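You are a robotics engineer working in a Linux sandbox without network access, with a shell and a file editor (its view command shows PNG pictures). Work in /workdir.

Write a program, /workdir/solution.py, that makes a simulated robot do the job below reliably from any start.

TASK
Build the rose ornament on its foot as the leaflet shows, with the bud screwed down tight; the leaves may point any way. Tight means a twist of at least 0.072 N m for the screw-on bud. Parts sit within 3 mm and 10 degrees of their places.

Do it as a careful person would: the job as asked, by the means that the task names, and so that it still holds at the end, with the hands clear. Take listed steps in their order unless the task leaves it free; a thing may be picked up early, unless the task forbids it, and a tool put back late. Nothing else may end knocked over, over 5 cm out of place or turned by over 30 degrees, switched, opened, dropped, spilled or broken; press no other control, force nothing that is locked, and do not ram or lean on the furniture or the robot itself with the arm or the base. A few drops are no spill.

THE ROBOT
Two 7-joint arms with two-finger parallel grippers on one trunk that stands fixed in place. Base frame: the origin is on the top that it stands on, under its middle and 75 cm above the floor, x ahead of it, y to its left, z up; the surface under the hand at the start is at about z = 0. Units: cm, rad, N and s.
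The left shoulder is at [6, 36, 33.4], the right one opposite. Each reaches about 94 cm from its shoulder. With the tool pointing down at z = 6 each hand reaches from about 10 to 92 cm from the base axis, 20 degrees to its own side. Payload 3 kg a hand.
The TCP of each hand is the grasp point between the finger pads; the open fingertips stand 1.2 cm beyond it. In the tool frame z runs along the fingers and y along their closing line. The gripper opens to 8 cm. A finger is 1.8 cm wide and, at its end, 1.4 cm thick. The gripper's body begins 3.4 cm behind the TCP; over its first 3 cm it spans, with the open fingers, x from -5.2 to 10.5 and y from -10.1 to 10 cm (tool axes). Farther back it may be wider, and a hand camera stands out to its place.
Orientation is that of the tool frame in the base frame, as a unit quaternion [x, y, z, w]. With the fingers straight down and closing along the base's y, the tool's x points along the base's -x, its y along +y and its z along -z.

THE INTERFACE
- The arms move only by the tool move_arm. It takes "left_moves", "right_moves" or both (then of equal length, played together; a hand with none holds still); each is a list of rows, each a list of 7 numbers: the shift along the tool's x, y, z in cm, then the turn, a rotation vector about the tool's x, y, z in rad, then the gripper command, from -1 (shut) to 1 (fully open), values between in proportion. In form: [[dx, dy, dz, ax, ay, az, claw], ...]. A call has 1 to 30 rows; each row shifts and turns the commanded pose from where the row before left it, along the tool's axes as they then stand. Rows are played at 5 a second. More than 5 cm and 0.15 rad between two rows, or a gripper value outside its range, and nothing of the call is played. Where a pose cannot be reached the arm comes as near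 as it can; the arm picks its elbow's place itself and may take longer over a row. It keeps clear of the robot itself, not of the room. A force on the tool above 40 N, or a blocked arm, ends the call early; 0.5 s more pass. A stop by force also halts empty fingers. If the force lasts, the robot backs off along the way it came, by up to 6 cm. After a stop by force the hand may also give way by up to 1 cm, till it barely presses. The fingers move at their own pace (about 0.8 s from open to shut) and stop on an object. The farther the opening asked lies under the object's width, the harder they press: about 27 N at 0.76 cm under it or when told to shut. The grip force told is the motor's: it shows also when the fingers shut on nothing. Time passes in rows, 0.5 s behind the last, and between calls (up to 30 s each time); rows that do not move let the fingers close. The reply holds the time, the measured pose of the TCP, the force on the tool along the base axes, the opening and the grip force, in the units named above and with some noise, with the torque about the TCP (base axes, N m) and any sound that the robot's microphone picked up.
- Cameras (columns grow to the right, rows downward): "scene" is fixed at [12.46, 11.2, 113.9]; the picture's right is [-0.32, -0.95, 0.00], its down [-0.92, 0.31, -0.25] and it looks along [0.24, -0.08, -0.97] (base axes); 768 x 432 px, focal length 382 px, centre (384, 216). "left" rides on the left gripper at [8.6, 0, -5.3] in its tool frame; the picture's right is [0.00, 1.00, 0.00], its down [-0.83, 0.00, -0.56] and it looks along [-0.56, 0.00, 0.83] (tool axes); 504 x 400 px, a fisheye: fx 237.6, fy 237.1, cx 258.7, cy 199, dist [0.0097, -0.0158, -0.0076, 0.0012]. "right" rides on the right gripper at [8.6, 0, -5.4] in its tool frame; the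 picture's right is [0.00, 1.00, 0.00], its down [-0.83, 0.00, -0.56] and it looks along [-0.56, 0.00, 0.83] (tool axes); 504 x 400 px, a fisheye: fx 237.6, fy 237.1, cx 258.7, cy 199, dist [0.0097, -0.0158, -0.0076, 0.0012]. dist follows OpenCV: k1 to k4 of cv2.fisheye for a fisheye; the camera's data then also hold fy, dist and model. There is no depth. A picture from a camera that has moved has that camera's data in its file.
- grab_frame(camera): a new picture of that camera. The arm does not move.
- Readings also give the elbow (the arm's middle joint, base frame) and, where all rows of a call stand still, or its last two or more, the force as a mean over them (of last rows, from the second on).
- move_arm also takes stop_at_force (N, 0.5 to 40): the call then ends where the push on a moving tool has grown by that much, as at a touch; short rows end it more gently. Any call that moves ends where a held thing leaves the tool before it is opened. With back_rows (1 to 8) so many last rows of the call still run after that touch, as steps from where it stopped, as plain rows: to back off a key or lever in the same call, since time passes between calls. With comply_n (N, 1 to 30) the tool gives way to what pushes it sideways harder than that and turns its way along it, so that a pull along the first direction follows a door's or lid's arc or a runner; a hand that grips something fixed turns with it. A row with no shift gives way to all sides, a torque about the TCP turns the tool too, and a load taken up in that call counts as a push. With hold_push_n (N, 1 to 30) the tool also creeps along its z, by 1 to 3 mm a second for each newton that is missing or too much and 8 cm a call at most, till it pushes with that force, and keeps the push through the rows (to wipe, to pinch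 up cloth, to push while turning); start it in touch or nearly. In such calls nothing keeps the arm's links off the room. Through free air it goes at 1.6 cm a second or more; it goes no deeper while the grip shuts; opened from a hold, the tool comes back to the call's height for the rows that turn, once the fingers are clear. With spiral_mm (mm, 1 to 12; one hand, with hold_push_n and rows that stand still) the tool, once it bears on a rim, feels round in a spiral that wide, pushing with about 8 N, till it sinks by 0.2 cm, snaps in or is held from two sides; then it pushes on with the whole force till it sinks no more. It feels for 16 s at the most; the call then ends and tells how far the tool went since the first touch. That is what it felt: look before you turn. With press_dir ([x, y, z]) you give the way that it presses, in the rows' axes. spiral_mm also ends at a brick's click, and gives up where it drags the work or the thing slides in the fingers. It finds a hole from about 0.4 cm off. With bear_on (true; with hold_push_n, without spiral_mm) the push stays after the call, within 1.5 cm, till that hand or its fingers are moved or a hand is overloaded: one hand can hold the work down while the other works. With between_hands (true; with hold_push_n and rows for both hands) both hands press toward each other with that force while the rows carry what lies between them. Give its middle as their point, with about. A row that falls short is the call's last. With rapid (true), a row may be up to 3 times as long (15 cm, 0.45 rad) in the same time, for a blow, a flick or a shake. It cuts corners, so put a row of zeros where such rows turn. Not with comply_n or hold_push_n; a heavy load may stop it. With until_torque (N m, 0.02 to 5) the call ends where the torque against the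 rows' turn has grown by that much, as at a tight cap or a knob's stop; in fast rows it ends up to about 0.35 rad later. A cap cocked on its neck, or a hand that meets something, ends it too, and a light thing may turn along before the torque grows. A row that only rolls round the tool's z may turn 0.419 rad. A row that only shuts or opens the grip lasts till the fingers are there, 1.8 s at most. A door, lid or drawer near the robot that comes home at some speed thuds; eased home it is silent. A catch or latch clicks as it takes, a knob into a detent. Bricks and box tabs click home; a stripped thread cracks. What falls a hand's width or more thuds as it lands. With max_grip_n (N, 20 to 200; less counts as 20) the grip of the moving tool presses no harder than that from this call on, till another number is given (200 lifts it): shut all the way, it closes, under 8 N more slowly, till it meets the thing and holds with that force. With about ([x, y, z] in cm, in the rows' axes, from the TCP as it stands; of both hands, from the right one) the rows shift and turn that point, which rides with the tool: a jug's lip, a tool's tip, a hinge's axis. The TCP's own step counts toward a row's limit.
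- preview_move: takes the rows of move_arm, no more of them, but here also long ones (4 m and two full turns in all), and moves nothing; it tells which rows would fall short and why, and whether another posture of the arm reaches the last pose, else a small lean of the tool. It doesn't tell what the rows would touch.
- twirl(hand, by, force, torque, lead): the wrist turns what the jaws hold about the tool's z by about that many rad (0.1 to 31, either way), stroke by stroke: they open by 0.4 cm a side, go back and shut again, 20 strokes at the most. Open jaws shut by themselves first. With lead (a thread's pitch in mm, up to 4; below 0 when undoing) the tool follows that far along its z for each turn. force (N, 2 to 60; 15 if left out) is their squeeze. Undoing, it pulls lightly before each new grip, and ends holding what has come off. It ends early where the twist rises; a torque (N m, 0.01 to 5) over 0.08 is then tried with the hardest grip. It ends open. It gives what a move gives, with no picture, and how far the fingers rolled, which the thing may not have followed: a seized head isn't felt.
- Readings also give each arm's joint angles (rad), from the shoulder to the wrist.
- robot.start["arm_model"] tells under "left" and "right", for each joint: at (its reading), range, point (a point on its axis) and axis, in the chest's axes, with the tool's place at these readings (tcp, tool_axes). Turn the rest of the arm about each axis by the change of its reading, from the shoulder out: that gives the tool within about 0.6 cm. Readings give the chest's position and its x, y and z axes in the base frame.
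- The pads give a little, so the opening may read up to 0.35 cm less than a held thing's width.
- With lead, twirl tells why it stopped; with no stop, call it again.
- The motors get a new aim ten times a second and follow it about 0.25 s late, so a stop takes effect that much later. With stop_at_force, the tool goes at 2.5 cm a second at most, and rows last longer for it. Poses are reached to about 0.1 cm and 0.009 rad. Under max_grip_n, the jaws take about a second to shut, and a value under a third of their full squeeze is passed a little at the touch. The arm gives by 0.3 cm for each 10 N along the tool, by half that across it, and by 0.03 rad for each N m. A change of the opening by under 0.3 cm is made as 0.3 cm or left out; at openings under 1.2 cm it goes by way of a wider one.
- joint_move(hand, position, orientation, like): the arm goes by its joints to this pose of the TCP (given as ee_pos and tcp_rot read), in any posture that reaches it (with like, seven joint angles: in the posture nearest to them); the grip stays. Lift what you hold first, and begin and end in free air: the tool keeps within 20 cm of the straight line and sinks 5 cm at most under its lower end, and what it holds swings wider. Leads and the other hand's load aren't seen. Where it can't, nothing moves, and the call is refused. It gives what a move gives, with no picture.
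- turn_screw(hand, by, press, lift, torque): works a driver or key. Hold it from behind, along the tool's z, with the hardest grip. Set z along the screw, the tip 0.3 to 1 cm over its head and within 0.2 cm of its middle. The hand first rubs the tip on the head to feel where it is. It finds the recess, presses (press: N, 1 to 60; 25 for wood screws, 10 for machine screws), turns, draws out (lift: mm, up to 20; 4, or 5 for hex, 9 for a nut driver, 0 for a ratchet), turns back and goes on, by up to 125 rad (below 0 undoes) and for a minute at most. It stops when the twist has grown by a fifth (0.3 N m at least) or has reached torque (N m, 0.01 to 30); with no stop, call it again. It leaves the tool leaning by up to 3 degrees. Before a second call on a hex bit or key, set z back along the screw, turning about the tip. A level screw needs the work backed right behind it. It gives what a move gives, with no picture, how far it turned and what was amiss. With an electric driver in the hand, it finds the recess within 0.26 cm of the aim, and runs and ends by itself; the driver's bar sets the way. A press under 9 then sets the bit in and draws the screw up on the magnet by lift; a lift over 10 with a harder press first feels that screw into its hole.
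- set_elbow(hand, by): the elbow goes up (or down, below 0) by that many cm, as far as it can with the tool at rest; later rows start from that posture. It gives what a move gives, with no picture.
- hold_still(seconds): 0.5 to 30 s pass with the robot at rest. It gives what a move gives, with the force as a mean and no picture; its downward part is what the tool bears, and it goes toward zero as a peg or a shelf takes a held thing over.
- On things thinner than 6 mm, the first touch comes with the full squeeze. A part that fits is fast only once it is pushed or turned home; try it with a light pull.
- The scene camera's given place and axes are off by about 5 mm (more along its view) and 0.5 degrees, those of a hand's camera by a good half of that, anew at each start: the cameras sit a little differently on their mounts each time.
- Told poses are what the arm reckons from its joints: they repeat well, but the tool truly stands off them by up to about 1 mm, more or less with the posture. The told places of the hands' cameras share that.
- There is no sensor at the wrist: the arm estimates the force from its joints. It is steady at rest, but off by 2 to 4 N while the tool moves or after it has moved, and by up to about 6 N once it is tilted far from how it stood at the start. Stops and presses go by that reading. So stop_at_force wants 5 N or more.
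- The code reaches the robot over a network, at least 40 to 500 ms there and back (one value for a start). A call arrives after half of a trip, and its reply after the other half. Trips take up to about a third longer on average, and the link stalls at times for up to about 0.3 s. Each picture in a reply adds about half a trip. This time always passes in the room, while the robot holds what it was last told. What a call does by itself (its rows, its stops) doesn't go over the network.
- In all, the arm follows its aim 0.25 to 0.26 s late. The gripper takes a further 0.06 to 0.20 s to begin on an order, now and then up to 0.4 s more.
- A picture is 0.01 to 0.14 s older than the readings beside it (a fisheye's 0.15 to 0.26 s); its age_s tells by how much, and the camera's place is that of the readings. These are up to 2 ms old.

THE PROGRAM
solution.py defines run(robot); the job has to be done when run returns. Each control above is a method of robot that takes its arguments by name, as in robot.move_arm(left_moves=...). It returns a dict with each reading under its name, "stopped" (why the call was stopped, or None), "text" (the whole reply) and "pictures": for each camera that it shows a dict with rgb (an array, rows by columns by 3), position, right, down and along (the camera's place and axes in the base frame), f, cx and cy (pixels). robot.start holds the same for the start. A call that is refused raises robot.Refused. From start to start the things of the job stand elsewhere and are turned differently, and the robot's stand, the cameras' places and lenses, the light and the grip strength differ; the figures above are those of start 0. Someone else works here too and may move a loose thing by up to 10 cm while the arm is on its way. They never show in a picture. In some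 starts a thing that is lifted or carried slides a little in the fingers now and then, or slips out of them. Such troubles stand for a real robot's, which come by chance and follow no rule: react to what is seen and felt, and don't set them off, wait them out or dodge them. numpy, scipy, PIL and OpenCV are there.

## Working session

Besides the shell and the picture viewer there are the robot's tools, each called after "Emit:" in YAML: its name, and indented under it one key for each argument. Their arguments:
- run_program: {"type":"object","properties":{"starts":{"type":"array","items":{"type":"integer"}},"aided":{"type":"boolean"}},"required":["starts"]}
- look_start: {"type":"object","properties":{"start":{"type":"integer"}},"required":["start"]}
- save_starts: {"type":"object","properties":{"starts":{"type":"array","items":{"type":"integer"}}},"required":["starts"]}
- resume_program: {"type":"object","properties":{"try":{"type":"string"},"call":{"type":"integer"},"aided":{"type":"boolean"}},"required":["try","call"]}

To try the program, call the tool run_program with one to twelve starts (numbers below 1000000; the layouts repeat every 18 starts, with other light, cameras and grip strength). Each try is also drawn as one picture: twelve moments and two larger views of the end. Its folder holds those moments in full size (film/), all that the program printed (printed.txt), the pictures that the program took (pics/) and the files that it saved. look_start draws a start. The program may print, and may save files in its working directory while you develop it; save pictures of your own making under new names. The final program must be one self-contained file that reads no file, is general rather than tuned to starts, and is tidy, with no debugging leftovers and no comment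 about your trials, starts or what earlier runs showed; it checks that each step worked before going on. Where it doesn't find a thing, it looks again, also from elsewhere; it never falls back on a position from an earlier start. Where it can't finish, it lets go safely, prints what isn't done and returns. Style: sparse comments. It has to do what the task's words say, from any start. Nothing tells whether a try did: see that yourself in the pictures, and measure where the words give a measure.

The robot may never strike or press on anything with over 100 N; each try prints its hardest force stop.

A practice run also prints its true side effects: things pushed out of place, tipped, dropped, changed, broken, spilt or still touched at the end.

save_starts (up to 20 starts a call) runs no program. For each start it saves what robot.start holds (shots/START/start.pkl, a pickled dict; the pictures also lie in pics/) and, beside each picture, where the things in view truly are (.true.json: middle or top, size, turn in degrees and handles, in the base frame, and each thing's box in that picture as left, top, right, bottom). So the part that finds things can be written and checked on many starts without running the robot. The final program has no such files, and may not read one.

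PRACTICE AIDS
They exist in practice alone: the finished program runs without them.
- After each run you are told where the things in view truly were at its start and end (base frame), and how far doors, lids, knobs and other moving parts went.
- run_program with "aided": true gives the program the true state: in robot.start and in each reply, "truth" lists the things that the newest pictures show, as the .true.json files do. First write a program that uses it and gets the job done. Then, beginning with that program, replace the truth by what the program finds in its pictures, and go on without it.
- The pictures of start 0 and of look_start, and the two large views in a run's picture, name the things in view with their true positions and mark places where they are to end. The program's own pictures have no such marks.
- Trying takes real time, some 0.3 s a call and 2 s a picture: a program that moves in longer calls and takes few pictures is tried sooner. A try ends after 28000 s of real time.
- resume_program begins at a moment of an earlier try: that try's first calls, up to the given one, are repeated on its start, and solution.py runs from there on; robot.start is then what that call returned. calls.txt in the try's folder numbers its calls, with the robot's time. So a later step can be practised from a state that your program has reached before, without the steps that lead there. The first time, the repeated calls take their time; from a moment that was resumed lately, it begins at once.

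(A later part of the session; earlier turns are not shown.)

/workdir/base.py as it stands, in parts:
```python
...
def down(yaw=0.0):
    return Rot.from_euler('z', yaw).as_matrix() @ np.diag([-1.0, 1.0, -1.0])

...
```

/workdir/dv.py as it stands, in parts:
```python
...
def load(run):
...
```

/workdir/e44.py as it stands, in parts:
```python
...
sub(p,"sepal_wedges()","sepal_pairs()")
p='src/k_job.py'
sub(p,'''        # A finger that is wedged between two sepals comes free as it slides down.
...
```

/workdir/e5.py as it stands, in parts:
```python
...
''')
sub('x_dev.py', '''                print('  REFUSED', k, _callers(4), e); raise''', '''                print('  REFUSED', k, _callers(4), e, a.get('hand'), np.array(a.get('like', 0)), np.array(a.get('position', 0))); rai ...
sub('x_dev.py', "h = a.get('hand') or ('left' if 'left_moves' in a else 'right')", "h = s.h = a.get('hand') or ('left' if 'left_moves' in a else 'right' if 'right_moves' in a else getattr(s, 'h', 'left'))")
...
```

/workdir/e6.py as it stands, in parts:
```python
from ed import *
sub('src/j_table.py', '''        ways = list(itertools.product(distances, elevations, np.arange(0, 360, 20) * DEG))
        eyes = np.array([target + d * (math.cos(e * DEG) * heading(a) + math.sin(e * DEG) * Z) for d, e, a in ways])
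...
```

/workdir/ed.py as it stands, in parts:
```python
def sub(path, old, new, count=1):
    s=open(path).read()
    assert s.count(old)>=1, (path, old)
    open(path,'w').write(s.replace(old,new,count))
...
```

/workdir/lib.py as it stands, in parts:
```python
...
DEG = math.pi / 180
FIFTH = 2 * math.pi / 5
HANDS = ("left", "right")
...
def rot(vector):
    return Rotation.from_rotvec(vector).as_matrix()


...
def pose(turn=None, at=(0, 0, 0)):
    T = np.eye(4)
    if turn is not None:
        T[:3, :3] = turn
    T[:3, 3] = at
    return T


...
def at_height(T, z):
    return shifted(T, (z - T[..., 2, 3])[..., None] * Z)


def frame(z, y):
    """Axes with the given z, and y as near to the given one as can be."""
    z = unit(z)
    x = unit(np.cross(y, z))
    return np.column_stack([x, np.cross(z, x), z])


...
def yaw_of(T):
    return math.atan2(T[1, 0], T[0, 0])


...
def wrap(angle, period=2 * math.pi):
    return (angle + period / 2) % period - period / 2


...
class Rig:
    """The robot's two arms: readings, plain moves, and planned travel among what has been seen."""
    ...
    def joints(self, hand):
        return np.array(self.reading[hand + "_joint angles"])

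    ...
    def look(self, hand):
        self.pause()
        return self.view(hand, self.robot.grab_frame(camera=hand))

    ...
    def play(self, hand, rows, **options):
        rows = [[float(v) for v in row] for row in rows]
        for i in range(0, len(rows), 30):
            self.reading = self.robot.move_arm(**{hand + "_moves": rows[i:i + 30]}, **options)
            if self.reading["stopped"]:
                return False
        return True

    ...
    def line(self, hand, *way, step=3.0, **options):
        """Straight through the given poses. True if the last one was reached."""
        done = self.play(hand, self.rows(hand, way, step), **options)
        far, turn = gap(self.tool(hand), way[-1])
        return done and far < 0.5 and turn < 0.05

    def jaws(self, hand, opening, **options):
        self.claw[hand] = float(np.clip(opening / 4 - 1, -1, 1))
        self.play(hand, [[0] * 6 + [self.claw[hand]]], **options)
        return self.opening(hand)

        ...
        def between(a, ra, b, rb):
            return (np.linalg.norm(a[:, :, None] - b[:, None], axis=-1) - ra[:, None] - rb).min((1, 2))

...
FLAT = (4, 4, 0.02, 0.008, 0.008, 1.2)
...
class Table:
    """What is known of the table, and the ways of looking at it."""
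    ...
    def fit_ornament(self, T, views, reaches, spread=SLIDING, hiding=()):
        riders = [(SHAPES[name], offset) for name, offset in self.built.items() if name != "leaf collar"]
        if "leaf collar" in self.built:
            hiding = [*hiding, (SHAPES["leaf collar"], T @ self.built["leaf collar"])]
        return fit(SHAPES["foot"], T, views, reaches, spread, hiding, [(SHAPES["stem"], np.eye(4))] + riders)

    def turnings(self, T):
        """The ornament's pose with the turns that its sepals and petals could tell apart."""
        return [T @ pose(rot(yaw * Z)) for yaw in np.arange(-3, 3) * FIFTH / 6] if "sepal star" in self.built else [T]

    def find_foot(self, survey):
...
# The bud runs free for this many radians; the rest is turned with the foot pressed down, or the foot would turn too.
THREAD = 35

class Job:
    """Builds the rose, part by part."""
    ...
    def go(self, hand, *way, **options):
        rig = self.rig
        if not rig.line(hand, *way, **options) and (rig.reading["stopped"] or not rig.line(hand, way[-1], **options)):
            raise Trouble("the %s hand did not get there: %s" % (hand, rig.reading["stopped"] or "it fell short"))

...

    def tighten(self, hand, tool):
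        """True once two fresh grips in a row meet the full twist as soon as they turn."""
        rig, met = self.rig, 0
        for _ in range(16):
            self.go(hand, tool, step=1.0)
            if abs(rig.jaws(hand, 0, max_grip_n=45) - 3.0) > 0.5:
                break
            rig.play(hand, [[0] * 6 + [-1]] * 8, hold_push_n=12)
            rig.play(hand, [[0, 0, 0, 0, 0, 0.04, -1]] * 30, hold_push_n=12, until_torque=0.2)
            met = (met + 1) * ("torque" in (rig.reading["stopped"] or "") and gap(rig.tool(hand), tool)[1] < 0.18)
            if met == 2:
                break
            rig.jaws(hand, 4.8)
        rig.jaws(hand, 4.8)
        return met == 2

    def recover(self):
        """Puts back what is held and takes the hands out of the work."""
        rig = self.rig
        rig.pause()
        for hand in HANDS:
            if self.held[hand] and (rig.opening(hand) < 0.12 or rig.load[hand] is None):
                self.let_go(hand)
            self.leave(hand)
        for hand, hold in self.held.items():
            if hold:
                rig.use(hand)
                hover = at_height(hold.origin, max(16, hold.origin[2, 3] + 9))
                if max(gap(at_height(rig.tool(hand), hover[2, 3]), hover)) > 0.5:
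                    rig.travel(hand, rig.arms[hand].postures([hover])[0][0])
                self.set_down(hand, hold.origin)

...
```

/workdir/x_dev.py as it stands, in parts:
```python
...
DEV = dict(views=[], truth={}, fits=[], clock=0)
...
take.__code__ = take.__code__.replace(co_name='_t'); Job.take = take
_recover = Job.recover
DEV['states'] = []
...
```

```bash
cd /workdir && for r in 012 013 014; do echo == $r; grep -a -i "bud\|twirl" runs/${r}_start0/log.txt | tail -32 | cut -c1-260; done; head -5 runs/015_start0/calls.txt; grep -a "twirl" runs/01[2-5]_start0/calls.txt | cut -c1-200
```

```text
== 012
  twirl [21.67 -1.92 21.24] F [0.2, -0.4, 0.4] M [0.03, -0.01, 0.05] w 4.72 0.1 None [[21.7, -1.9, 20.1], 106.0, 0, [17.0, 23.2]] t 380.7 None
  twirl [21.67 -1.9  21.07] F [1.6, -0.6, -0.9] M [0.05, 0.18, 0.08] w 4.72 0.1 None [[21.7, -1.9, 19.9], 106.0, 0, [16.8, 23.0]] t 421.2 None
  twirl [21.62 -1.93 20.74] F [-0.1, -1.1, -0.2] M [0.1, -0.07, 0.15] w 4.72 0.0 None [[21.7, -1.9, 19.7], 148.0, 0, [16.6, 22.8]] t 492.3 None
  twirl [21.65 -1.92 20.61] F [0.1, -1.9, 1.3] M [0.2, -0.01, 0.0] w 4.72 0.1 None [[21.7, -1.9, 19.6], 164.0, 0, [16.5, 22.7]] t 513.7 None
  twirl [21.69 -1.97 20.45] F [-0.7, 0.4, -1.2] M [-0.07, -0.04, 0.09] w 4.72 0.0 None [[21.7, -1.9, 19.5], 180.0, 0, [16.4, 22.6]] t 543.2 None
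== 013
  twirl [21.56 -1.92 20.44] F [-2.3, -0.7, -1.3] M [0.13, -0.41, 0.08] w 4.72 0.2 None [[21.6, -1.9, 19.4], -90.0, 0, [16.3, 22.5]] t 581.4 None
  twirl [21.56 -1.92 20.43] F [-0.3, -0.3, 0.1] M [0.03, -0.12, -0.03] w 4.72 0.1 None [[21.6, -1.9, 19.4], -92.0, 0, [16.3, 22.5]] t 595.3 None
  twirl [21.52 -1.93 20.43] F [-1.1, 1.3, -0.2] M [-0.11, -0.18, -0.07] w 4.72 0.1 None [[21.5, -1.9, 19.4], -93.0, 0, [16.3, 22.5]] t 609.0 None
  twirl [21.51 -1.92 20.42] F [0.9, -1.5, -0.7] M [0.2, -0.03, 0.07] w 4.72 0.0 None [[21.5, -1.9, 19.4], -93.0, 0, [16.3, 22.5]] t 622.9 None
  twirl [21.47 -1.93 20.42] F [-0.3, 0.1, -1.2] M [0.0, -0.12, 0.06] w 4.72 0.1 None [[21.5, -1.9, 19.4], -96.0, 0, [16.3, 22.5]] t 636.6 None
== 014
turn q7 -3.644 Mz 0.12 F [0.8, -2.1, -1.7] bud -60.0 [16.3, 22.5] foot 69.0 [21.6, -1.9, 8.7] w 2.99 []
turn q7 -3.637 Mz 0.09 F [0.5, -1.8, -1.2] bud -64.0 [16.3, 22.5] foot 69.0 [21.6, -1.9, 8.7] w 2.99 []
turn q7 -3.643 Mz 0.01 F [1.2, -1.4, -0.8] bud -67.0 [16.3, 22.5] foot 69.0 [21.6, -1.9, 8.7] w 2.99 []
turn q7 -3.639 Mz 0.01 F [2.0, -1.5, -0.1] bud -70.0 [16.3, 22.5] foot 68.0 [21.5, -2.0, 8.8] w 2.99 []
turn q7 -3.648 Mz 0.03 F [1.7, -2.9, -1.1] bud -74.0 [16.3, 22.5] foot 67.0 [21.5, -2.0, 8.7] w 2.99 []
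turn q7 -3.644 Mz 0.1 F [2.0, -1.6, -0.5] bud -77.0 [16.3, 22.5] foot 67.0 [21.5, -2.0, 8.7] w 2.99 []
turn q7 -3.643 Mz 0.09 F [1.1, -2.5, -1.6] bud -81.0 [16.3, 22.5] foot 66.0 [21.4, -2.0, 8.8] w 2.99 []
turn q7 -3.648 Mz 0.1 F [-3.3, -1.8, -0.2] bud -84.0 [16.3, 22.5] foot 65.0 [21.4, -2.0, 8.8] w 2.99 []
turn q7 -3.648 Mz 0.08 F [-2.6, -3.1, -1.0] bud -88.0 [16.3, 22.5] foot 65.0 [21.4, -2.0, 8.8] w 2.99 []
turn q7 -3.643 Mz 0.01 F [-1.1, 1.8, -1.3] bud -91.0 [16.3, 22.5] foot 62.0 [21.4, -1.8, 8.7] w 2.99 []
turn q7 -3.643 Mz 0.0 F [1.8, 0.7, -0.2] bud -94.0 [16.3, 22.5] foot 59.0 [21.6, -1.9, 8.8] w 2.99 []
turn q7 -3.639 Mz 0.03 F [-1.2, -2.8, 0.4] bud -98.0 [16.3, 22.5] foot 56.0 [21.4, -1.9, 8.7] w 2.99 []
turn q7 -3.644 Mz -0.01 F [-2.2, 0.5, -0.9] bud -101.0 [16.3, 22.5] foot 53.0 [21.4, -1.8, 8.8] w 2.99 []
turn q7 -3.644 Mz 0.06 F [1.1, -1.9, -0.5] bud -105.0 [16.3, 22.5] foot 50.0 [21.5, -1.9, 8.8] w 2.99 []
turn q7 -3.643 Mz 0.01 F [1.8, -1.7, -1.2] bud -105.0 [16.3, 22.5] foot 50.0 [21.5, -1.9, 8.8] w 2.99 []
turn q7 -3.639 Mz 0.01 F [2.5, -0.9, -1.1] bud -105.0 [16.3, 22.6] foot 50.0 [21.4, -1.9, 8.8] w 2.99 []
turn q7 -3.643 Mz 0.04 F [2.2, -0.9, -1.3] bud -105.0 [16.3, 22.6] foot 49.0 [21.4, -2.0, 8.8] w 2.99 []
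turn q7 -3.644 Mz 0.11 F [3.5, -2.1, -1.9] bud -105.0 [16.3, 22.6] foot 49.0 [21.3, -2.0, 8.8] w 2.99 []
back q7 -3.609 Mz 0.1 F [4.1, -1.0, -1.1] bud -103.0 [16.3, 22.6] foot 51.0 [21.3, -1.9, 8.8] w 2.99 []
back q7 -3.576 Mz 0.03 F [1.3, 2.5, -0.2] bud -101.0 [16.3, 22.6] foot 53.0 [21.2, -1.8, 8.8] w 2.99 []
back q7 -3.538 Mz 0.04 F [0.4, 1.8, -0.6] bud -98.0 [16.3, 22.6] foot 56.0 [21.1, -1.7, 8.8] w 2.99 []
back q7 -3.503 Mz 0.01 F [0.1, 2.3, 0.5] bud -96.0 [16.3, 22.6] foot 56.0 [21.1, -1.7, 8.8] w 2.99 []
back q7 -3.468 Mz 0.07 F [-0.7, 1.5, -1.2] bud -94.0 [16.3, 22.6] foot 56.0 [21.1, -1.7, 8.8] w 2.99 []
back q7 -3.440 Mz 0.05 F [0.1, 0.4, -0.8] bud -92.0 [16.3, 22.6] foot 56.0 [21.1, -1.7, 8.8] w 2.99 []
back q7 -3.403 Mz -0.06 F [-1.4, 2.2, 0.3] bud -89.0 [16.3, 22.6] foot 58.0 [21.0, -1.7, 8.8] w 2.99 []
back q7 -3.368 Mz -0.05 F [-0.9, 2.1, -0.6] bud -87.0 [16.3, 22.6] foot 59.0 [21.0, -1.7, 8.8] w 2.99 []
back q7 -3.332 Mz 0.02 F [-2.0, 2.1, -1.5] bud -85.0 [16.3, 22.6] foot 59.0 [20.9, -1.7, 8.8] w 2.99 []
back q7 -3.292 Mz -0.02 F [-2.6, 1.9, -1.7] bud -82.0 [16.3, 22.6] foot 59.0 [21.0, -1.7, 8.8] w 2.99 []
back q7 -3.253 Mz 0.04 F [-2.1, 1.4, 0.2] bud -80.0 [16.3, 22.6] foot 59.0 [21.0, -1.7, 8.8] w 2.99 []
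back q7 -3.217 Mz 0.05 F [-1.3, 0.7, 0.5] bud -78.0 [16.3, 22.6] foot 59.0 [21.0, -1.7, 8.8] w 2.99 []
back q7 -3.178 Mz 0.1 F [-1.0, 2.1, 0.4] bud -75.0 [16.3, 22.6] foot 60.0 [21.0, -1.8, 8.8] w 2.99 []
back q7 -3.136 Mz 0.08 F [-1.1, 1.2, 0.4] bud -73.0 [16.3, 22.6] foot 60.0 [21.0, -1.8, 8.8] w 2.99 []
1 1.3 s joint_move
2 3.5 s joint_move
3 5.0 s joint_move
4 5.8 s joint_move
5 8.0 s joint_move
runs/012_start0/calls.txt:295 379.6 s twirl
runs/012_start0/calls.txt:298 420.1 s twirl
runs/012_start0/calls.txt:301 491.2 s twirl
runs/012_start0/calls.txt:304 512.6 s twirl
runs/012_start0/calls.txt:307 542.1 s twirl
runs/013_start0/calls.txt:295 379.6 s twirl
runs/013_start0/calls.txt:298 420.1 s twirl
runs/013_start0/calls.txt:301 491.2 s twirl
runs/013_start0/calls.txt:304 512.6 s twirl
runs/013_start0/calls.txt:307 542.1 s twirl
runs/013_start0/calls.txt:311 580.2 s twirl
runs/013_start0/calls.txt:314 594.2 s twirl
runs/013_start0/calls.txt:317 607.8 s twirl
runs/013_start0/calls.txt:320 621.7 s twirl
runs/013_start0/calls.txt:323 635.5 s twirl
runs/014_start0/calls.txt:295 379.6 s twirl
runs/014_start0/calls.txt:298 420.1 s twirl
runs/014_start0/calls.txt:301 491.2 s twirl
runs/014_start0/calls.txt:304 512.6 s twirl
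runs/014_start0/calls.txt:307 542.1 s twirl
runs/014_start0/calls.txt:312 562.9 s twirl
runs/015_start0/calls.txt:295 379.6 s twirl
runs/015_start0/calls.txt:298 420.1 s twirl
runs/015_start0/calls.txt:301 491.2 s twirl
runs/015_start0/calls.txt:304 512.6 s twirl
runs/015_start0/calls.txt:307 542.1 s twirl
runs/015_start0/calls.txt:312 562.9 s twirl
```

```bash
cd /workdir && tail -16 runs/012_start0/log.txt | cut -c1-260; grep -n "twirl" runs/012_start0/solution.py runs/013_start0/solution.py | cut -c1-220; grep -a "rolled" runs/01[23]_start0/log.txt | head -20 | cut -c1-200
```

```text
  cup [21.67 -1.9  21.07] F [1.6, -0.6, -0.9] M [0.05, 0.18, 0.08] w 4.72 0.1 None [[21.7, -1.9, 17.1], -146.0, 0, [15.1, 19.1]] t 421.2 None
['clock: 491.2', 'fingers rolled: 11.833', 'strokes: 9'] ['stopped', 'text', 'clock', 'fingers rolled', 'strokes', 'truth', 'pictures']
  raw [21.62 -1.93 20.74] F [-0.1, -1.2, -0.1] M [0.11, -0.08, 0.16] w 4.72 0.1 None [None, None, None, None] t 491.2 None
  twirl [21.62 -1.93 20.74] F [-0.1, -1.1, -0.2] M [0.1, -0.07, 0.15] w 4.72 0.0 None [[21.7, -1.9, 19.7], 148.0, 0, [16.6, 22.8]] t 492.3 None
  foot [21.62 -1.93 20.74] F [-0.1, -1.1, -0.2] M [0.1, -0.07, 0.15] w 4.72 0.0 None [[21.7, -1.9, 8.7], 70.0, 0, [0.0, 17.5]] t 492.3 None
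  cup [21.62 -1.93 20.74] F [-0.1, -1.1, -0.2] M [0.1, -0.07, 0.15] w 4.72 0.0 None [[21.7, -1.9, 17.1], -146.0, 0, [15.1, 19.1]] t 492.3 None
['clock: 512.6', 'fingers rolled: 6.004', 'strokes: 3'] ['stopped', 'text', 'clock', 'fingers rolled', 'strokes', 'truth', 'pictures']
  raw [21.65 -1.92 20.61] F [0.1, -2.0, 1.3] M [0.21, 0.0, -0.02] w 4.72 0.1 None [None, None, None, None] t 512.6 None
  twirl [21.65 -1.92 20.61] F [0.1, -1.9, 1.3] M [0.2, -0.01, 0.0] w 4.72 0.1 None [[21.7, -1.9, 19.6], 164.0, 0, [16.5, 22.7]] t 513.7 None
  foot [21.65 -1.92 20.61] F [0.1, -1.9, 1.3] M [0.2, -0.01, 0.0] w 4.72 0.1 None [[21.7, -1.9, 8.7], 70.0, 0, [0.0, 17.5]] t 513.7 None
  cup [21.65 -1.92 20.61] F [0.1, -1.9, 1.3] M [0.2, -0.01, 0.0] w 4.72 0.1 None [[21.7, -1.9, 17.1], -146.0, 0, [15.1, 19.2]] t 513.7 None
['clock: 542.1', 'fingers rolled: 6.004', 'strokes: 3'] ['stopped', 'text', 'clock', 'fingers rolled', 'strokes', 'truth', 'pictures']
  raw [21.69 -1.97 20.44] F [-0.6, 0.4, -1.2] M [-0.08, -0.02, 0.08] w 4.72 0.1 None [None, None, None, None] t 542.1 None
  twirl [21.69 -1.97 20.45] F [-0.7, 0.4, -1.2] M [-0.07, -0.04, 0.09] w 4.72 0.0 None [[21.7, -1.9, 19.5], 180.0, 0, [16.4, 22.6]] t 543.2 None
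  foot [21.69 -1.97 20.45] F [-0.7, 0.4, -1.2] M [-0.07, -0.04, 0.09] w 4.72 0.0 None [[21.7, -1.9, 8.7], 69.0, 0, [0.0, 17.5]] t 543.2 None
  cup [21.69 -1.97 20.45] F [-0.7, 0.4, -1.2] M [-0.07, -0.04, 0.09] w 4.72 0.0 None [[21.7, -1.9, 17.1], -146.0, 0, [15.1, 19.2]] t 543.2 None
runs/012_start0/solution.py:754:        r = rig.reading = robot.twirl(hand=hand, by=by, force=15, torque=torque, lead=2.0)
runs/012_start0/solution.py:757:        e.snap(hand, 'twirl'); e.say('twirl', hand, 'bud'); e.say('foot', hand, 'foot'); e.say('cup', hand, 'small cup')
runs/013_start0/solution.py:745:        r = rig.reading = robot.twirl(hand=hand, by=by, force=15, torque=torque, lead=1.4)
runs/013_start0/solution.py:748:        e.snap(hand, 'twirl'); e.say('twirl', hand, 'bud'); e.say('foot', hand, 'foot')
runs/012_start0/log.txt:['clock: 379.6', 'fingers rolled: 3.142', 'strokes: 3'] ['stopped', 'text', 'clock', 'fingers rolled', 'strokes', 'truth', 'pictures']
runs/012_start0/log.txt:['clock: 420.1', 'fingers rolled: 6.283', 'strokes: 6'] ['stopped', 'text', 'clock', 'fingers rolled', 'strokes', 'truth', 'pictures']
runs/012_start0/log.txt:['clock: 491.2', 'fingers rolled: 11.833', 'strokes: 9'] ['stopped', 'text', 'clock', 'fingers rolled', 'strokes', 'truth', 'pictures']
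runs/012_start0/log.txt:['clock: 512.6', 'fingers rolled: 6.004', 'strokes: 3'] ['stopped', 'text', 'clock', 'fingers rolled', 'strokes', 'truth', 'pictures']
runs/012_start0/log.txt:['clock: 542.1', 'fingers rolled: 6.004', 'strokes: 3'] ['stopped', 'text', 'clock', 'fingers rolled', 'strokes', 'truth', 'pictures']
runs/013_start0/log.txt:['clock: 580.2', 'fingers rolled: 4.485', 'strokes: 4', 'stopped: the twist at the wrist rose to the torque asked for'] ['stopped', 'text', 'clock', 'fingers rolled', 'strokes'
runs/013_start0/log.txt:['clock: 594.2', 'fingers rolled: 0.0', 'strokes: 2', 'stopped: the twist at the wrist rose to the torque asked for'] ['stopped', 'text', 'clock', 'fingers rolled', 'strokes', 
runs/013_start0/log.txt:['clock: 607.8', 'fingers rolled: 0.0', 'strokes: 2', 'stopped: the twist at the wrist rose to the torque asked for'] ['stopped', 'text', 'clock', 'fingers rolled', 'strokes', 
runs/013_start0/log.txt:['clock: 621.7', 'fingers rolled: 0.0', 'strokes: 2', 'stopped: the twist at the wrist rose to the torque asked for'] ['stopped', 'text', 'clock', 'fingers rolled', 'strokes', 
runs/013_start0/log.txt:['clock: 635.5', 'fingers rolled: 0.017', 'strokes: 2', 'stopped: the twist at the wrist rose to the torque asked for'] ['stopped', 'text', 'clock', 'fingers rolled', 'strokes'
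```

```bash
cd /workdir && cat > x_tight.py <<'EOF'


import sys
def run(robot):
    sys.stdout = open('log.txt', 'w', buffering=1)
    start = dict(robot.start)
    import pickle
    class R: pass
    rig = Rig.__new__(Rig); rig.robot = robot; rig.reading = robot.start; rig.claw = dict.fromkeys(HANDS, 0.2)
    hand = min(HANDS, key=lambda h: abs(robot.start[h + '_ee_pos'][2] - 21.2) + abs(robot.start[h + '_ee_pos'][1]) / 10)
    tr = {}
    def truth():
        for t in robot.grab_frame(camera=hand).get('truth') or []: tr[t['name']] = t
        b, f = tr['screw-on bud'], tr.get('ornament foot', dict(yaw=0, centre=0))
        return 'rel %.0f foot %.0f %s' % ((b['yaw'] - f['yaw']) % 360, f['yaw'], f['centre'])
    def twist(n=3):
        out = []
        for _ in range(n):
            rig.reading = robot.hold_still(seconds=0.5); out.append(rig.reading[hand + '_moment'][2])
        return out
    print(hand, rig.joints(hand), truth())
    rig.jaws(hand, 4.8)
    q7 = rig.joints(hand)[6]
    if q7 < 0: rig.play(hand, [[0, 0, 0, 0, 0, -0.3, 0.2]] * int(-q7 / 0.3))
    tool = at_height(pose(frame(-Z, rig.tool(hand)[:3, 1]), rig.tool(hand)[:3, 3]), 21.37)
    for k in range(10):
        rig.line(hand, tool, step=1.0)
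        w = rig.jaws(hand, 0, max_grip_n=45)
        before = twist(2)
        rig.play(hand, [[0] * 6 + [-1]] * 8 + [[0, 0, 0, 0, 0, 0.04, -1]] * 10, hold_push_n=12)
        m = rig.reading[hand + '_moment'][2]; z = rig.reading[hand + '_ee_pos'][2]
        a = twist(); F = rig.reading[hand + '_wrist_force']; t = truth()
        rig.jaws(hand, 4.8)
        b = twist()
        print(k, w, 'z', z, F, 'before', before, 'end', m, a, 'open', b, 'diff %.2f' % (np.mean(a) - np.mean(b)), t, '|', truth(), [l for l in rig.reading['text'].split('\n') if 'heard' in l])
EOF
cat lib.py x_tight.py > solution.py; grep -n twirl runs/043_start134/calls.txt runs/043_start137/calls.txt
```

```text
runs/043_start134/calls.txt:503:503 964.3 s twirl
runs/043_start134/calls.txt:504:504 1028.5 s twirl
runs/043_start134/calls.txt:505:505 1069.0 s twirl
runs/043_start137/calls.txt:422:422 997.3 s twirl
runs/043_start137/calls.txt:423:423 1060.2 s twirl
runs/043_start137/calls.txt:424:424 1099.3 s twirl
```

Emit:
resume_program:
  try: "043_start134"
  call: 505
  aided: true

```text
start 134: the program ran to its end; ended at 1244 s after 143 calls; force stops 0; side effects: none; picture: runs/044_start134/film.png
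truly, at the start (base frame, cm): ornament foot middle [30.4, -2.3, 8.7], turned 43.0 degrees; long stem sleeve middle [22.9, 38.0, 2.9], turned 131.0 degrees; leaf collar middle [26.2, -15.4, 1.9], turned 18.0 degrees; short stem sleeve middle [20.0, -25.7, 2.2], turned 38.0 degrees; sepal star middle [20.7, 20.7, 1.7], turned -99.0 degrees; large petal cup middle [34.4, 39.3, 3.2], turned -159.0 degrees; medium petal cup middle [34.8, -36.9, 3.1], turned -138.0 degrees; small petal cup middle [32.6, 14.9, 2.5], turned -2.0 degrees; screw-on bud middle [33.4, -25.1, 2.5], turned -64.0 degrees; glue nozzle middle [48.0, -34.5, 16.9], turned to 120.0 degrees (shut 0.0, open 120.0); glue bottle collar middle [48.0, -34.5, 15.0], turned -128.0 degrees; bird house ornament middle [50.9, -60.7, 13.8], turned -144.0 degrees; orange middle [67.4, -59.1, 16.4], turned -90.0 degrees; leaflet middle [66.8, 18.0, 13.3], turned -90.0 degrees; oval sign middle [50.0, -59.5, 9.1], turned -144.0 degrees; orange middle [64.7, -52.6, 10.6], turned -41.0 degrees
truly, at the end (base frame, cm): ornament foot middle [30.5, -1.9, 8.7], turned 29.0 degrees; long stem sleeve middle [30.4, -1.9, 4.8], turned -152.0 degrees; leaf collar middle [30.5, -1.9, 7.8], turned -66.0 degrees; short stem sleeve middle [30.4, -1.9, 9.8], turned 34.0 degrees; sepal star middle [30.2, -2.1, 11.9], turned -44.0 degrees; large petal cup middle [30.2, -1.9, 15.0], turned 100.0 degrees; medium petal cup middle [30.6, -1.8, 16.1], turned 100.0 degrees; small petal cup middle [30.4, -1.9, 17.1], turned 28.0 degrees; screw-on bud middle [30.5, -1.9, 19.4], turned 14.0 degrees; narrow three-petal cone middle [42.9, 1.4, 2.7], its own corners [[40.3, 4.3, 0.2], [41.7, -2.4, 0.2], [45.4, -1.4, 0.2], [46.0, 4.1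, 0.1]], 67% lying open; wide three-petal cone middle [43.2, 9.7, 1.8], its own corners [[39.7, 13.0, 1.6], [40.5, 5.7, 0.9], [42.3, 5.7, 3.0], [45.8, 10.3, 0.3]], 49% lying open; wide two-petal cone middle [49.6, -3.6, 1.1], its own corners [[46.6, -2.8, 2.3], [48.6, -6.3, 0.1], [49.7, -7.0, 1.5], [51.4, -2.1, 0.4]], 47% lying open; one-petal cone middle [54.1, -10.0, 0.6], its own corners [[52.4, -8.9, 1.3], [52.3, -11.1, 1.1], [55.7, -10.3, 0.2], [55.7, -9.9, 0.2]], 84% lying open; parts board middle [26.0, -26.9, 0.5], turned -91.0 degrees; paper bud middle [52.0, -16.9, 0.4], its own corners [[50.4, -15.8, 0.5], [50.2, -17.2, 0.5], [53.5, -17.5, 0.2], [53.6, -17.1, 0.2]], 100% lying open; narrow two-petal cone middle [57.2, -6.8, 0.7], its own corners [[54.7, -7.4, 1.5], [54.6, -7.5, 0.9], [57.1, -9.5, 1.1], [58.5, -5.5, 0.4]], 100% lying open
truly, parts that move: glue nozzle turns from 0 (shut) to 120 (open) degrees: 120 at the start, 120 to 120 on the way, 120 at the end; thirty second key slides from 0 (shut) to 2 (open) mm: -0 at the start, -0 to -0 on the way, -0 at the end; sixty second key slides from 0 (shut) to 2 (open) mm: -0 at the start, -0 to -0 on the way, -0 at the end
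```

```bash
cd /workdir && cut -c1-300 runs/044_start134/log.txt
```

```text
right [ 0.333 -0.237  0.635  2.637  0.197  0.716 -0.543] rel 198 foot 42 [30.4, -2.3, 8.7]
0 3.03 z 21.32 [-1.2, -2.1, 10.3] before [0.13, 0.11] end 0.02 [0.03, 0.02, 0.03] open [-0.03, -0.03, -0.01] diff 0.05 rel 176 foot 42 [30.4, -2.3, 8.7] | rel 176 foot 42 [30.4, -2.3, 8.7] []
1 3.06 z 20.99 [-1.1, -3.7, 13.7] before [0.1, 0.11] end -0.03 [0.0, 0.0, 0.0] open [0.04, 0.07, 0.06] diff -0.06 rel 153 foot 42 [30.4, -2.3, 8.7] | rel 153 foot 42 [30.4, -2.3, 8.7] []
2 3.02 z 20.91 [-2.2, -3.3, 13.1] before [0.1, 0.1] end 0.02 [0.03, 0.05, 0.03] open [0.08, 0.09, 0.1] diff -0.05 rel 130 foot 42 [30.4, -2.3, 8.7] | rel 130 foot 42 [30.4, -2.3, 8.7] []
3 3.0 z 20.92 [2.3, -3.1, 12.8] before [0.1, 0.1] end 0.12 [0.15, 0.13, 0.12] open [0.1, 0.09, 0.09] diff 0.04 rel 107 foot 42 [30.4, -2.3, 8.7] | rel 107 foot 42 [30.4, -2.3, 8.7] []
4 3.06 z 20.85 [2.3, 0.2, 10.2] before [0.16, 0.15] end 0.12 [0.1, 0.1, 0.09] open [-0.02, -0.01, -0.02] diff 0.11 rel 84 foot 42 [30.4, -2.3, 8.7] | rel 84 foot 42 [30.4, -2.3, 8.7] []
5 3.07 z 20.93 [0.7, -2.0, 11.9] before [-0.06, -0.07] end 0.1 [0.05, 0.06, 0.08] open [0.09, 0.08, 0.08] diff -0.02 rel 62 foot 42 [30.4, -2.2, 8.7] | rel 62 foot 42 [30.4, -2.2, 8.7] []
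6 3.02 z 20.86 [-1.6, -3.0, 13.4] before [0.05, 0.04] end -0.08 [-0.08, -0.08, -0.08] open [0.0, 0.0, -0.01] diff -0.08 rel 39 foot 42 [30.4, -2.2, 8.7] | rel 39 foot 42 [30.4, -2.2, 8.7] []
7 2.99 z 20.86 [0.0, -2.1, 10.3] before [-0.04, -0.01] end 0.15 [0.13, 0.12, 0.1] open [0.12, 0.12, 0.11] diff 0.00 rel 16 foot 42 [30.4, -2.2, 8.7] | rel 16 foot 42 [30.4, -2.2, 8.7] []
8 3.04 z 20.88 [-0.9, 2.3, 10.2] before [-0.14, -0.16] end 0.34 [0.26, 0.26, 0.25] open [0.17, 0.17, 0.18] diff 0.08 rel 356 foot 39 [30.5, -2.0, 8.7] | rel 356 foot 39 [30.5, -2.0, 8.7] []
9 3.07 z 20.84 [-0.3, 1.8, 12.3] before [-0.04, -0.03] end 0.4 [0.27, 0.22, 0.18] open [0.06, 0.06, 0.07] diff 0.16 rel 345 foot 29 [30.5, -1.9, 8.7] | rel 345 foot 29 [30.5, -1.9, 8.7] []
```

```bash
cd /workdir && cat > /tmp/e.py <<'EOF'
import sys; sys.path.insert(0,'/workdir')
from ed import *
K='src/k_job.py'; T='src/j_table.py'
between(K,'    def tighten(','    def recover(','''    def tighten(self, hand, tool):
        """Turns the bud in short strokes while pressing the foot down. True once the whole ornament has turned along,
        by more than the cups' play: under that press this takes several times the twist that counts as tight."""
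        rig, yaws = self.rig, []
        for _ in range(20):
            self.go(hand, tool, step=1.0)
            yaws.append(self.table.yaw_shown(rig.look(hand)))
            if len(yaws) > 2 and np.all(wrap(np.array(yaws[:2]) - yaws[-1], FIFTH) > 7 * DEG):
                return True
            if abs(rig.jaws(hand, 0, max_grip_n=45) - 3.0) < 0.5:
                rig.play(hand, [[0] * 6 + [-1]] * 8 + [[0, 0, 0, 0, 0, 0.04, -1]] * 6, hold_push_n=10)
            rig.jaws(hand, 4.8)
        return False

''')
sub(K,'THREAD = 35','THREAD = 36.5')
sub(T,'''    def turnings(self, T):
        """The ornament's pose with the turns that its sepals and petals could tell apart."""
        return [T @ pose(rot(yaw * Z)) for yaw in np.arange(-3, 3) * FIFTH / 6] if "sepal star" in self.built else [T]
''','''    def turnings(self, T, count=6):
        """The ornament's pose with the turns that its sepals and petals could tell apart."""
        yaws = wrap(np.arange(count) * FIFTH / count, FIFTH)
        return [T @ pose(rot(yaw * Z)) for yaw in yaws] if "sepal star" in self.built else [T]

    def yaw_shown(self, view):
        fits = [self.fit_ornament(T, [view], (7, 4, 3, 2), FLAT) for T in self.turnings(self.foot, 12)]
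        return yaw_of(max(fits, key=itemgetter(1))[0])
''')
sub('x_dev.py',"_recover = Job.recover","""_ys = Table.yaw_shown
def ys(self, view):
    t0 = time.process_time(); n = len(DEV['fits']); out = sys.stdout; sys.stdout = open('/dev/null', 'w'); y = _ys(self, view); sys.stdout = out
    sc = sorted((f[4] for f in DEV['fits'][n:]), reverse=True); del DEV['fits'][n:]; tr = DEV['truth']
    if 'bud' in tr and 'foot' in tr: print('  YAW %.1f true foot %s cup %s rel %s scores %s cpu %.1f' % (wrap(math.degrees(y) - 18, 72), wrap(tr['foot']['yaw'], 72), wrap(tr['large cup']['yaw'], 72), (tr['bud']['yaw'] - tr['foot']['yaw']) % 360, np.array(sc), time.process_time() - t0))
    return y
Table.yaw_shown = ys
_recover = Job.recover""")
EOF
python3 /tmp/e.py; ./mk.sh; cat lib.py x_dev.py > solution.py; python3 -c "import solution"
cat > tt.py <<'EOF'
import pickle,glob,sys
import lib
for d in sorted(sum((glob.glob('runs/%s*'%a) for a in sys.argv[1:]),[])):
    V,F=pickle.load(open(d+'/dev.pkl','rb'))
    out=[]; f0=None
    for v in V:
        t=v['truth']
        if 'bud' in t and 'foot' in t and t['bud']['foot_top_z'][0]>16 and t['bud']['foot_top_z'][0]<17.2:
            e=(t['bud']['foot_top_z'][0], (t['bud']['yaw']-t['foot']['yaw'])%360, t['foot']['yaw'])
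            if not out or out[-1]!=e: out.append(e)
    t=V[-1]['truth']
    z={n:t[n]['centre'][2] for n in lib.SEAT if n in t}
    want=dict(zip(lib.SEAT,(4.8,7.8,9.8,11.9,14.95,16.1,17.1,19.4)))
    bad={n:z.get(n) for n in want if abs(z.get(n,0)-want[n])>0.11}
    print(d,'turned past 6:', None if len(out)<2 else (out[0][1]-out[-1][1])%360, 'foot turned', None if len(out)<2 else lib.wrap(out[-1][2]-out[0][2],360), 'bad', bad)
EOF
```

```text
(no output)
```

Emit:
run_program:
  starts: [145,146,147,148]
  aided: true

```text
start 145: the program ran to its end; ended at 1406 s after 608 calls; force stops 0; side effects: none; picture: runs/045_start145/film.png
truly, at the start (base frame, cm): ornament foot middle [23.7, -1.8, 8.7], turned -3.0 degrees; long stem sleeve middle [19.1, 26.2, 2.9], turned -174.0 degrees; leaf collar middle [21.0, -31.9, 1.9], turned -81.0 degrees; short stem sleeve middle [18.9, -43.3, 2.2], turned -10.0 degrees; sepal star middle [21.1, 13.6, 1.7], turned -59.0 degrees; large petal cup middle [30.9, 34.0, 3.2], turned -125.0 degrees; medium petal cup middle [35.5, -36.1, 3.1], turned 170.0 degrees; small petal cup middle [33.4, 12.5, 2.9], turned 130.0 degrees; screw-on bud middle [27.3, -16.6, 2.5], turned -75.0 degrees; bird house ornament middle [50.9, -60.7, 13.8], turned -144.0 degrees; oval sign middle [50.0, -59.5, 9.1], turned -144.0 degrees; glue nozzle middle [48.0, -34.5, 16.9], turned to 120.0 degrees (shut 0.0, open 120.0); glue bottle collar middle [48.0, -34.5, 15.0], turned -128.0 degrees; thirty second key middle [20.7, -55.9, 9.9], slid to -0.0 (shut 0.0, open 0.2); nail lamp middle [24.9, -56.4, 5.0], turned -90.0 degrees; sixty second key middle [20.7, -58.9, 9.9], slid to -0.0 (shut 0.0, open 0.2)
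truly, at the end (base frame, cm): ornament foot middle [23.7, -1.6, 8.7], turned -9.0 degrees; long stem sleeve middle [23.6, -1.6, 4.8], turned -163.0 degrees; leaf collar middle [23.6, -1.7, 7.8], turned -91.0 degrees; large petal cup middle [23.5, -1.5, 15.0], turned 62.0 degrees; medium petal cup middle [23.8, -1.7, 16.1], turned 61.0 degrees; small petal cup middle [23.7, -1.7, 17.1], turned 133.0 degrees; screw-on bud middle [23.7, -1.6, 19.4], turned 53.0 degrees
truly, parts that move: glue nozzle turns from 0 (shut) to 120 (open) degrees: 120 at the start, 120 to 120 on the way, 120 at the end; thirty second key slides from 0 (shut) to 2 (open) mm: -0 at the start, -0 to -0 on the way, -0 at the end; sixty second key slides from 0 (shut) to 2 (open) mm: -0 at the start, -0 to -0 on the way, -0 at the end

start 146: the program ran to its end; ended at 1029 s after 441 calls; force stops 0; side effects: none; picture: runs/045_start146/film.png
truly, at the start (base frame, cm): ornament foot middle [21.6, 0.0, 8.7], turned -44.0 degrees; long stem sleeve middle [23.8, 32.7, 2.9], turned 138.0 degrees; leaf collar middle [25.6, -20.4, 1.9], turned 2.0 degrees; short stem sleeve middle [25.1, -29.6, 2.2], turned -90.0 degrees; sepal star middle [19.8, 15.6, 1.7], turned 131.0 degrees; large petal cup middle [35.2, 37.0, 3.2], turned -22.0 degrees; medium petal cup middle [35.4, -37.4, 3.1], turned -163.0 degrees; small petal cup middle [38.3, 20.7, 2.4], turned -105.0 degrees; screw-on bud middle [27.2, -12.5, 2.0], turned 42.0 degrees; glue nozzle middle [48.0, -34.5, 16.9], turned to 120.0 degrees (shut 0.0, open 120.0); glue bottle collar middle [48.0, -34.5, 15.0], turned -128.0 degrees; glue bottle middle [48.0, -34.5, 7.8], turned -128.0 degrees; leaflet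 middle [66.8, 18.0, 13.3], turned -90.0 degrees; bird house ornament middle [50.9, -60.7, 13.8], turned -144.0 degrees; orange middle [64.7, -52.6, 10.6], turned -41.0 degrees; oval sign middle [50.0, -59.5, 9.1], turned -144.0 degrees
truly, at the end (base frame, cm): ornament foot middle [21.6, 0.5, 8.7], turned -51.0 degrees; long stem sleeve middle [21.6, 0.5, 4.8], turned 165.0 degrees; leaf collar middle [21.6, 0.5, 7.8], turned -55.0 degrees; short stem sleeve middle [21.6, 0.6, 9.8], turned -107.0 degrees; sepal star middle [21.7, 0.9, 11.9], turned 163.0 degrees; large petal cup middle [21.8, 0.4, 15.0], turned -125.0 degrees; medium petal cup middle [21.5, 0.6, 16.1], turned -125.0 degrees; small petal cup middle [21.6, 0.6, 17.1], turned -53.0 degrees; screw-on bud middle [21.6, 0.5, 19.4], turned 50.0 degrees
truly, parts that move: glue nozzle turns from 0 (shut) to 120 (open) degrees: 120 at the start, 120 to 120 on the way, 120 at the end; thirty second key slides from 0 (shut) to 2 (open) mm: -0 at the start, -0 to -0 on the way, -0 at the end; sixty second key slides from 0 (shut) to 2 (open) mm: -0 at the start, -0 to -0 on the way, -0 at the end

start 147: the program ran to its end; ended at 1193 s after 602 calls; force stops 0; side effects: none; picture: runs/045_start147/film.png
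truly, at the start (base frame, cm): ornament foot middle [21.9, 1.0, 8.7], turned -95.0 degrees; long stem sleeve middle [35.6, 28.8, 2.9], turned 136.0 degrees; leaf collar middle [36.4, -11.0, 1.4], turned 20.0 degrees; short stem sleeve middle [27.4, -29.4, 2.2], turned -84.0 degrees; sepal star middle [22.5, 18.9, 1.7], turned -80.0 degrees; large petal cup middle [25.5, 39.5, 3.2], turned 7.0 degrees; medium petal cup middle [38.6, -29.2, 2.6], turned 86.0 degrees; small petal cup middle [31.9, 17.8, 2.9], turned 67.0 degrees; screw-on bud middle [19.0, -27.6, 2.5], turned -14.0 degrees; glue nozzle middle [48.0, -34.5, 16.9], turned to 120.0 degrees (shut 0.0, open 120.0); glue bottle collar middle [48.0, -34.5, 15.0], turned -128.0 degrees; bird house ornament middle [50.9, -60.7, 13.8], turned -144.0 degrees; oval sign middle [50.0, -59.5, 9.1], turned -144.0 degrees; orange middle [67.4, -59.1, 16.4], turned -90.0 degrees; leaflet middle [66.8, 18.0, 13.3], turned -90.0 degrees; orange middle [64.6, -52.6, 10.6], turned -41.0 degrees
truly, at the end (base frame, cm): ornament foot middle [30.0, -0.1, 8.7], turned -110.0 degrees; leaf collar middle [30.0, -0.1, 7.8], turned 92.0 degrees; large petal cup middle [30.0, 0.1, 15.0], turned -40.0 degrees; medium petal cup middle [30.1, 0.0, 16.1], turned 101.0 degrees; small petal cup middle [29.9, -0.1, 17.1], turned 103.0 degrees; screw-on bud middle [30.0, -0.1, 19.4], turned 12.0 degrees
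truly, parts that move: glue nozzle turns from 0 (shut) to 120 (open) degrees: 120 at the start, 120 to 120 on the way, 120 at the end; thirty second key slides from 0 (shut) to 2 (open) mm: -0 at the start, -0 to -0 on the way, -0 at the end; sixty second key slides from 0 (shut) to 2 (open) mm: -0 at the start, -0 to -0 on the way, -0 at the end

start 148: the program ran to its end; ended at 1116 s after 456 calls; force stops 0; side effects: none; picture: runs/045_start148/film.png
truly, at the start (base frame, cm): ornament foot middle [29.3, 1.2, 8.7], turned -164.0 degrees; long stem sleeve middle [24.0, 40.9, 2.9], turned 23.0 degrees; leaf collar middle [21.9, -16.0, 1.9], turned 110.0 degrees; short stem sleeve middle [39.1, -23.8, 1.1], turned 81.0 degrees; sepal star middle [22.4, 19.2, 1.7], turned -85.0 degrees; large petal cup middle [34.8, 38.4, 3.2], turned -154.0 degrees; medium petal cup middle [31.2, -31.8, 3.1], turned -162.0 degrees; small petal cup middle [35.5, 19.4, 2.9], turned 116.0 degrees; screw-on bud middle [34.1, -14.3, 2.5], turned 114.0 degrees; glue nozzle middle [48.0, -34.5, 16.9], turned to 120.0 degrees (shut 0.0, open 120.0); glue bottle collar middle [48.0, -34.5, 15.0], turned -128.0 degrees; glue bottle middle [48.0, -34.5, 7.8], turned -128.0 degrees; leaflet middle [66.8, 18.0, 13.3], turned -90.0 degrees; paper bud middle [52.0, -16.9, 0.4], its own corners [[50.4, -15.8, 0.5], [50.2, -17.2, 0.5], [53.5, -17.5, 0.2], [53.6, -17.1, 0.2]], 100% lying open; orange middle [64.6, -52.6, 10.6], turned -41.0 degrees; wide three-petal cone middle [43.2, 9.6, 1.8], its own corners [[39.7, 13.0, 1.6], [40.5, 5.7, 0.9], [42.3, 5.7, 3.0], [45.8, 10.2, 0.3]], 49% lying open
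truly, at the end (base frame, cm): ornament foot middle [29.6, 3.8, 8.7], turned -178.0 degrees; long stem sleeve middle [29.5, 3.8, 4.8], turned 71.0 degrees; leaf collar middle [29.6, 3.8, 7.8], turned -176.0 degrees; short stem sleeve middle [29.6, 3.7, 9.8], turned -23.0 degrees; sepal star middle [29.6, 4.2, 11.9], turned -179.0 degrees; large petal cup middle [29.7, 4.0, 15.0], turned -35.0 degrees; medium petal cup middle [29.5, 3.7, 16.1], turned -38.0 degrees; small petal cup middle [29.5, 3.8, 17.1], turned 37.0 degrees; screw-on bud middle [29.6, 3.8, 19.4], turned -37.0 degrees
truly, parts that move: glue nozzle turns from 0 (shut) to 120 (open) degrees: 120 at the start, 120 to 120 on the way, 120 at the end; thirty second key slides from 0 (shut) to 2 (open) mm: -0 at the start, -0 to -0 on the way, -0 at the end; sixty second key slides from 0 (shut) to 2 (open) mm: -0 at the start, -0 to -0 on the way, -0 at the end
```

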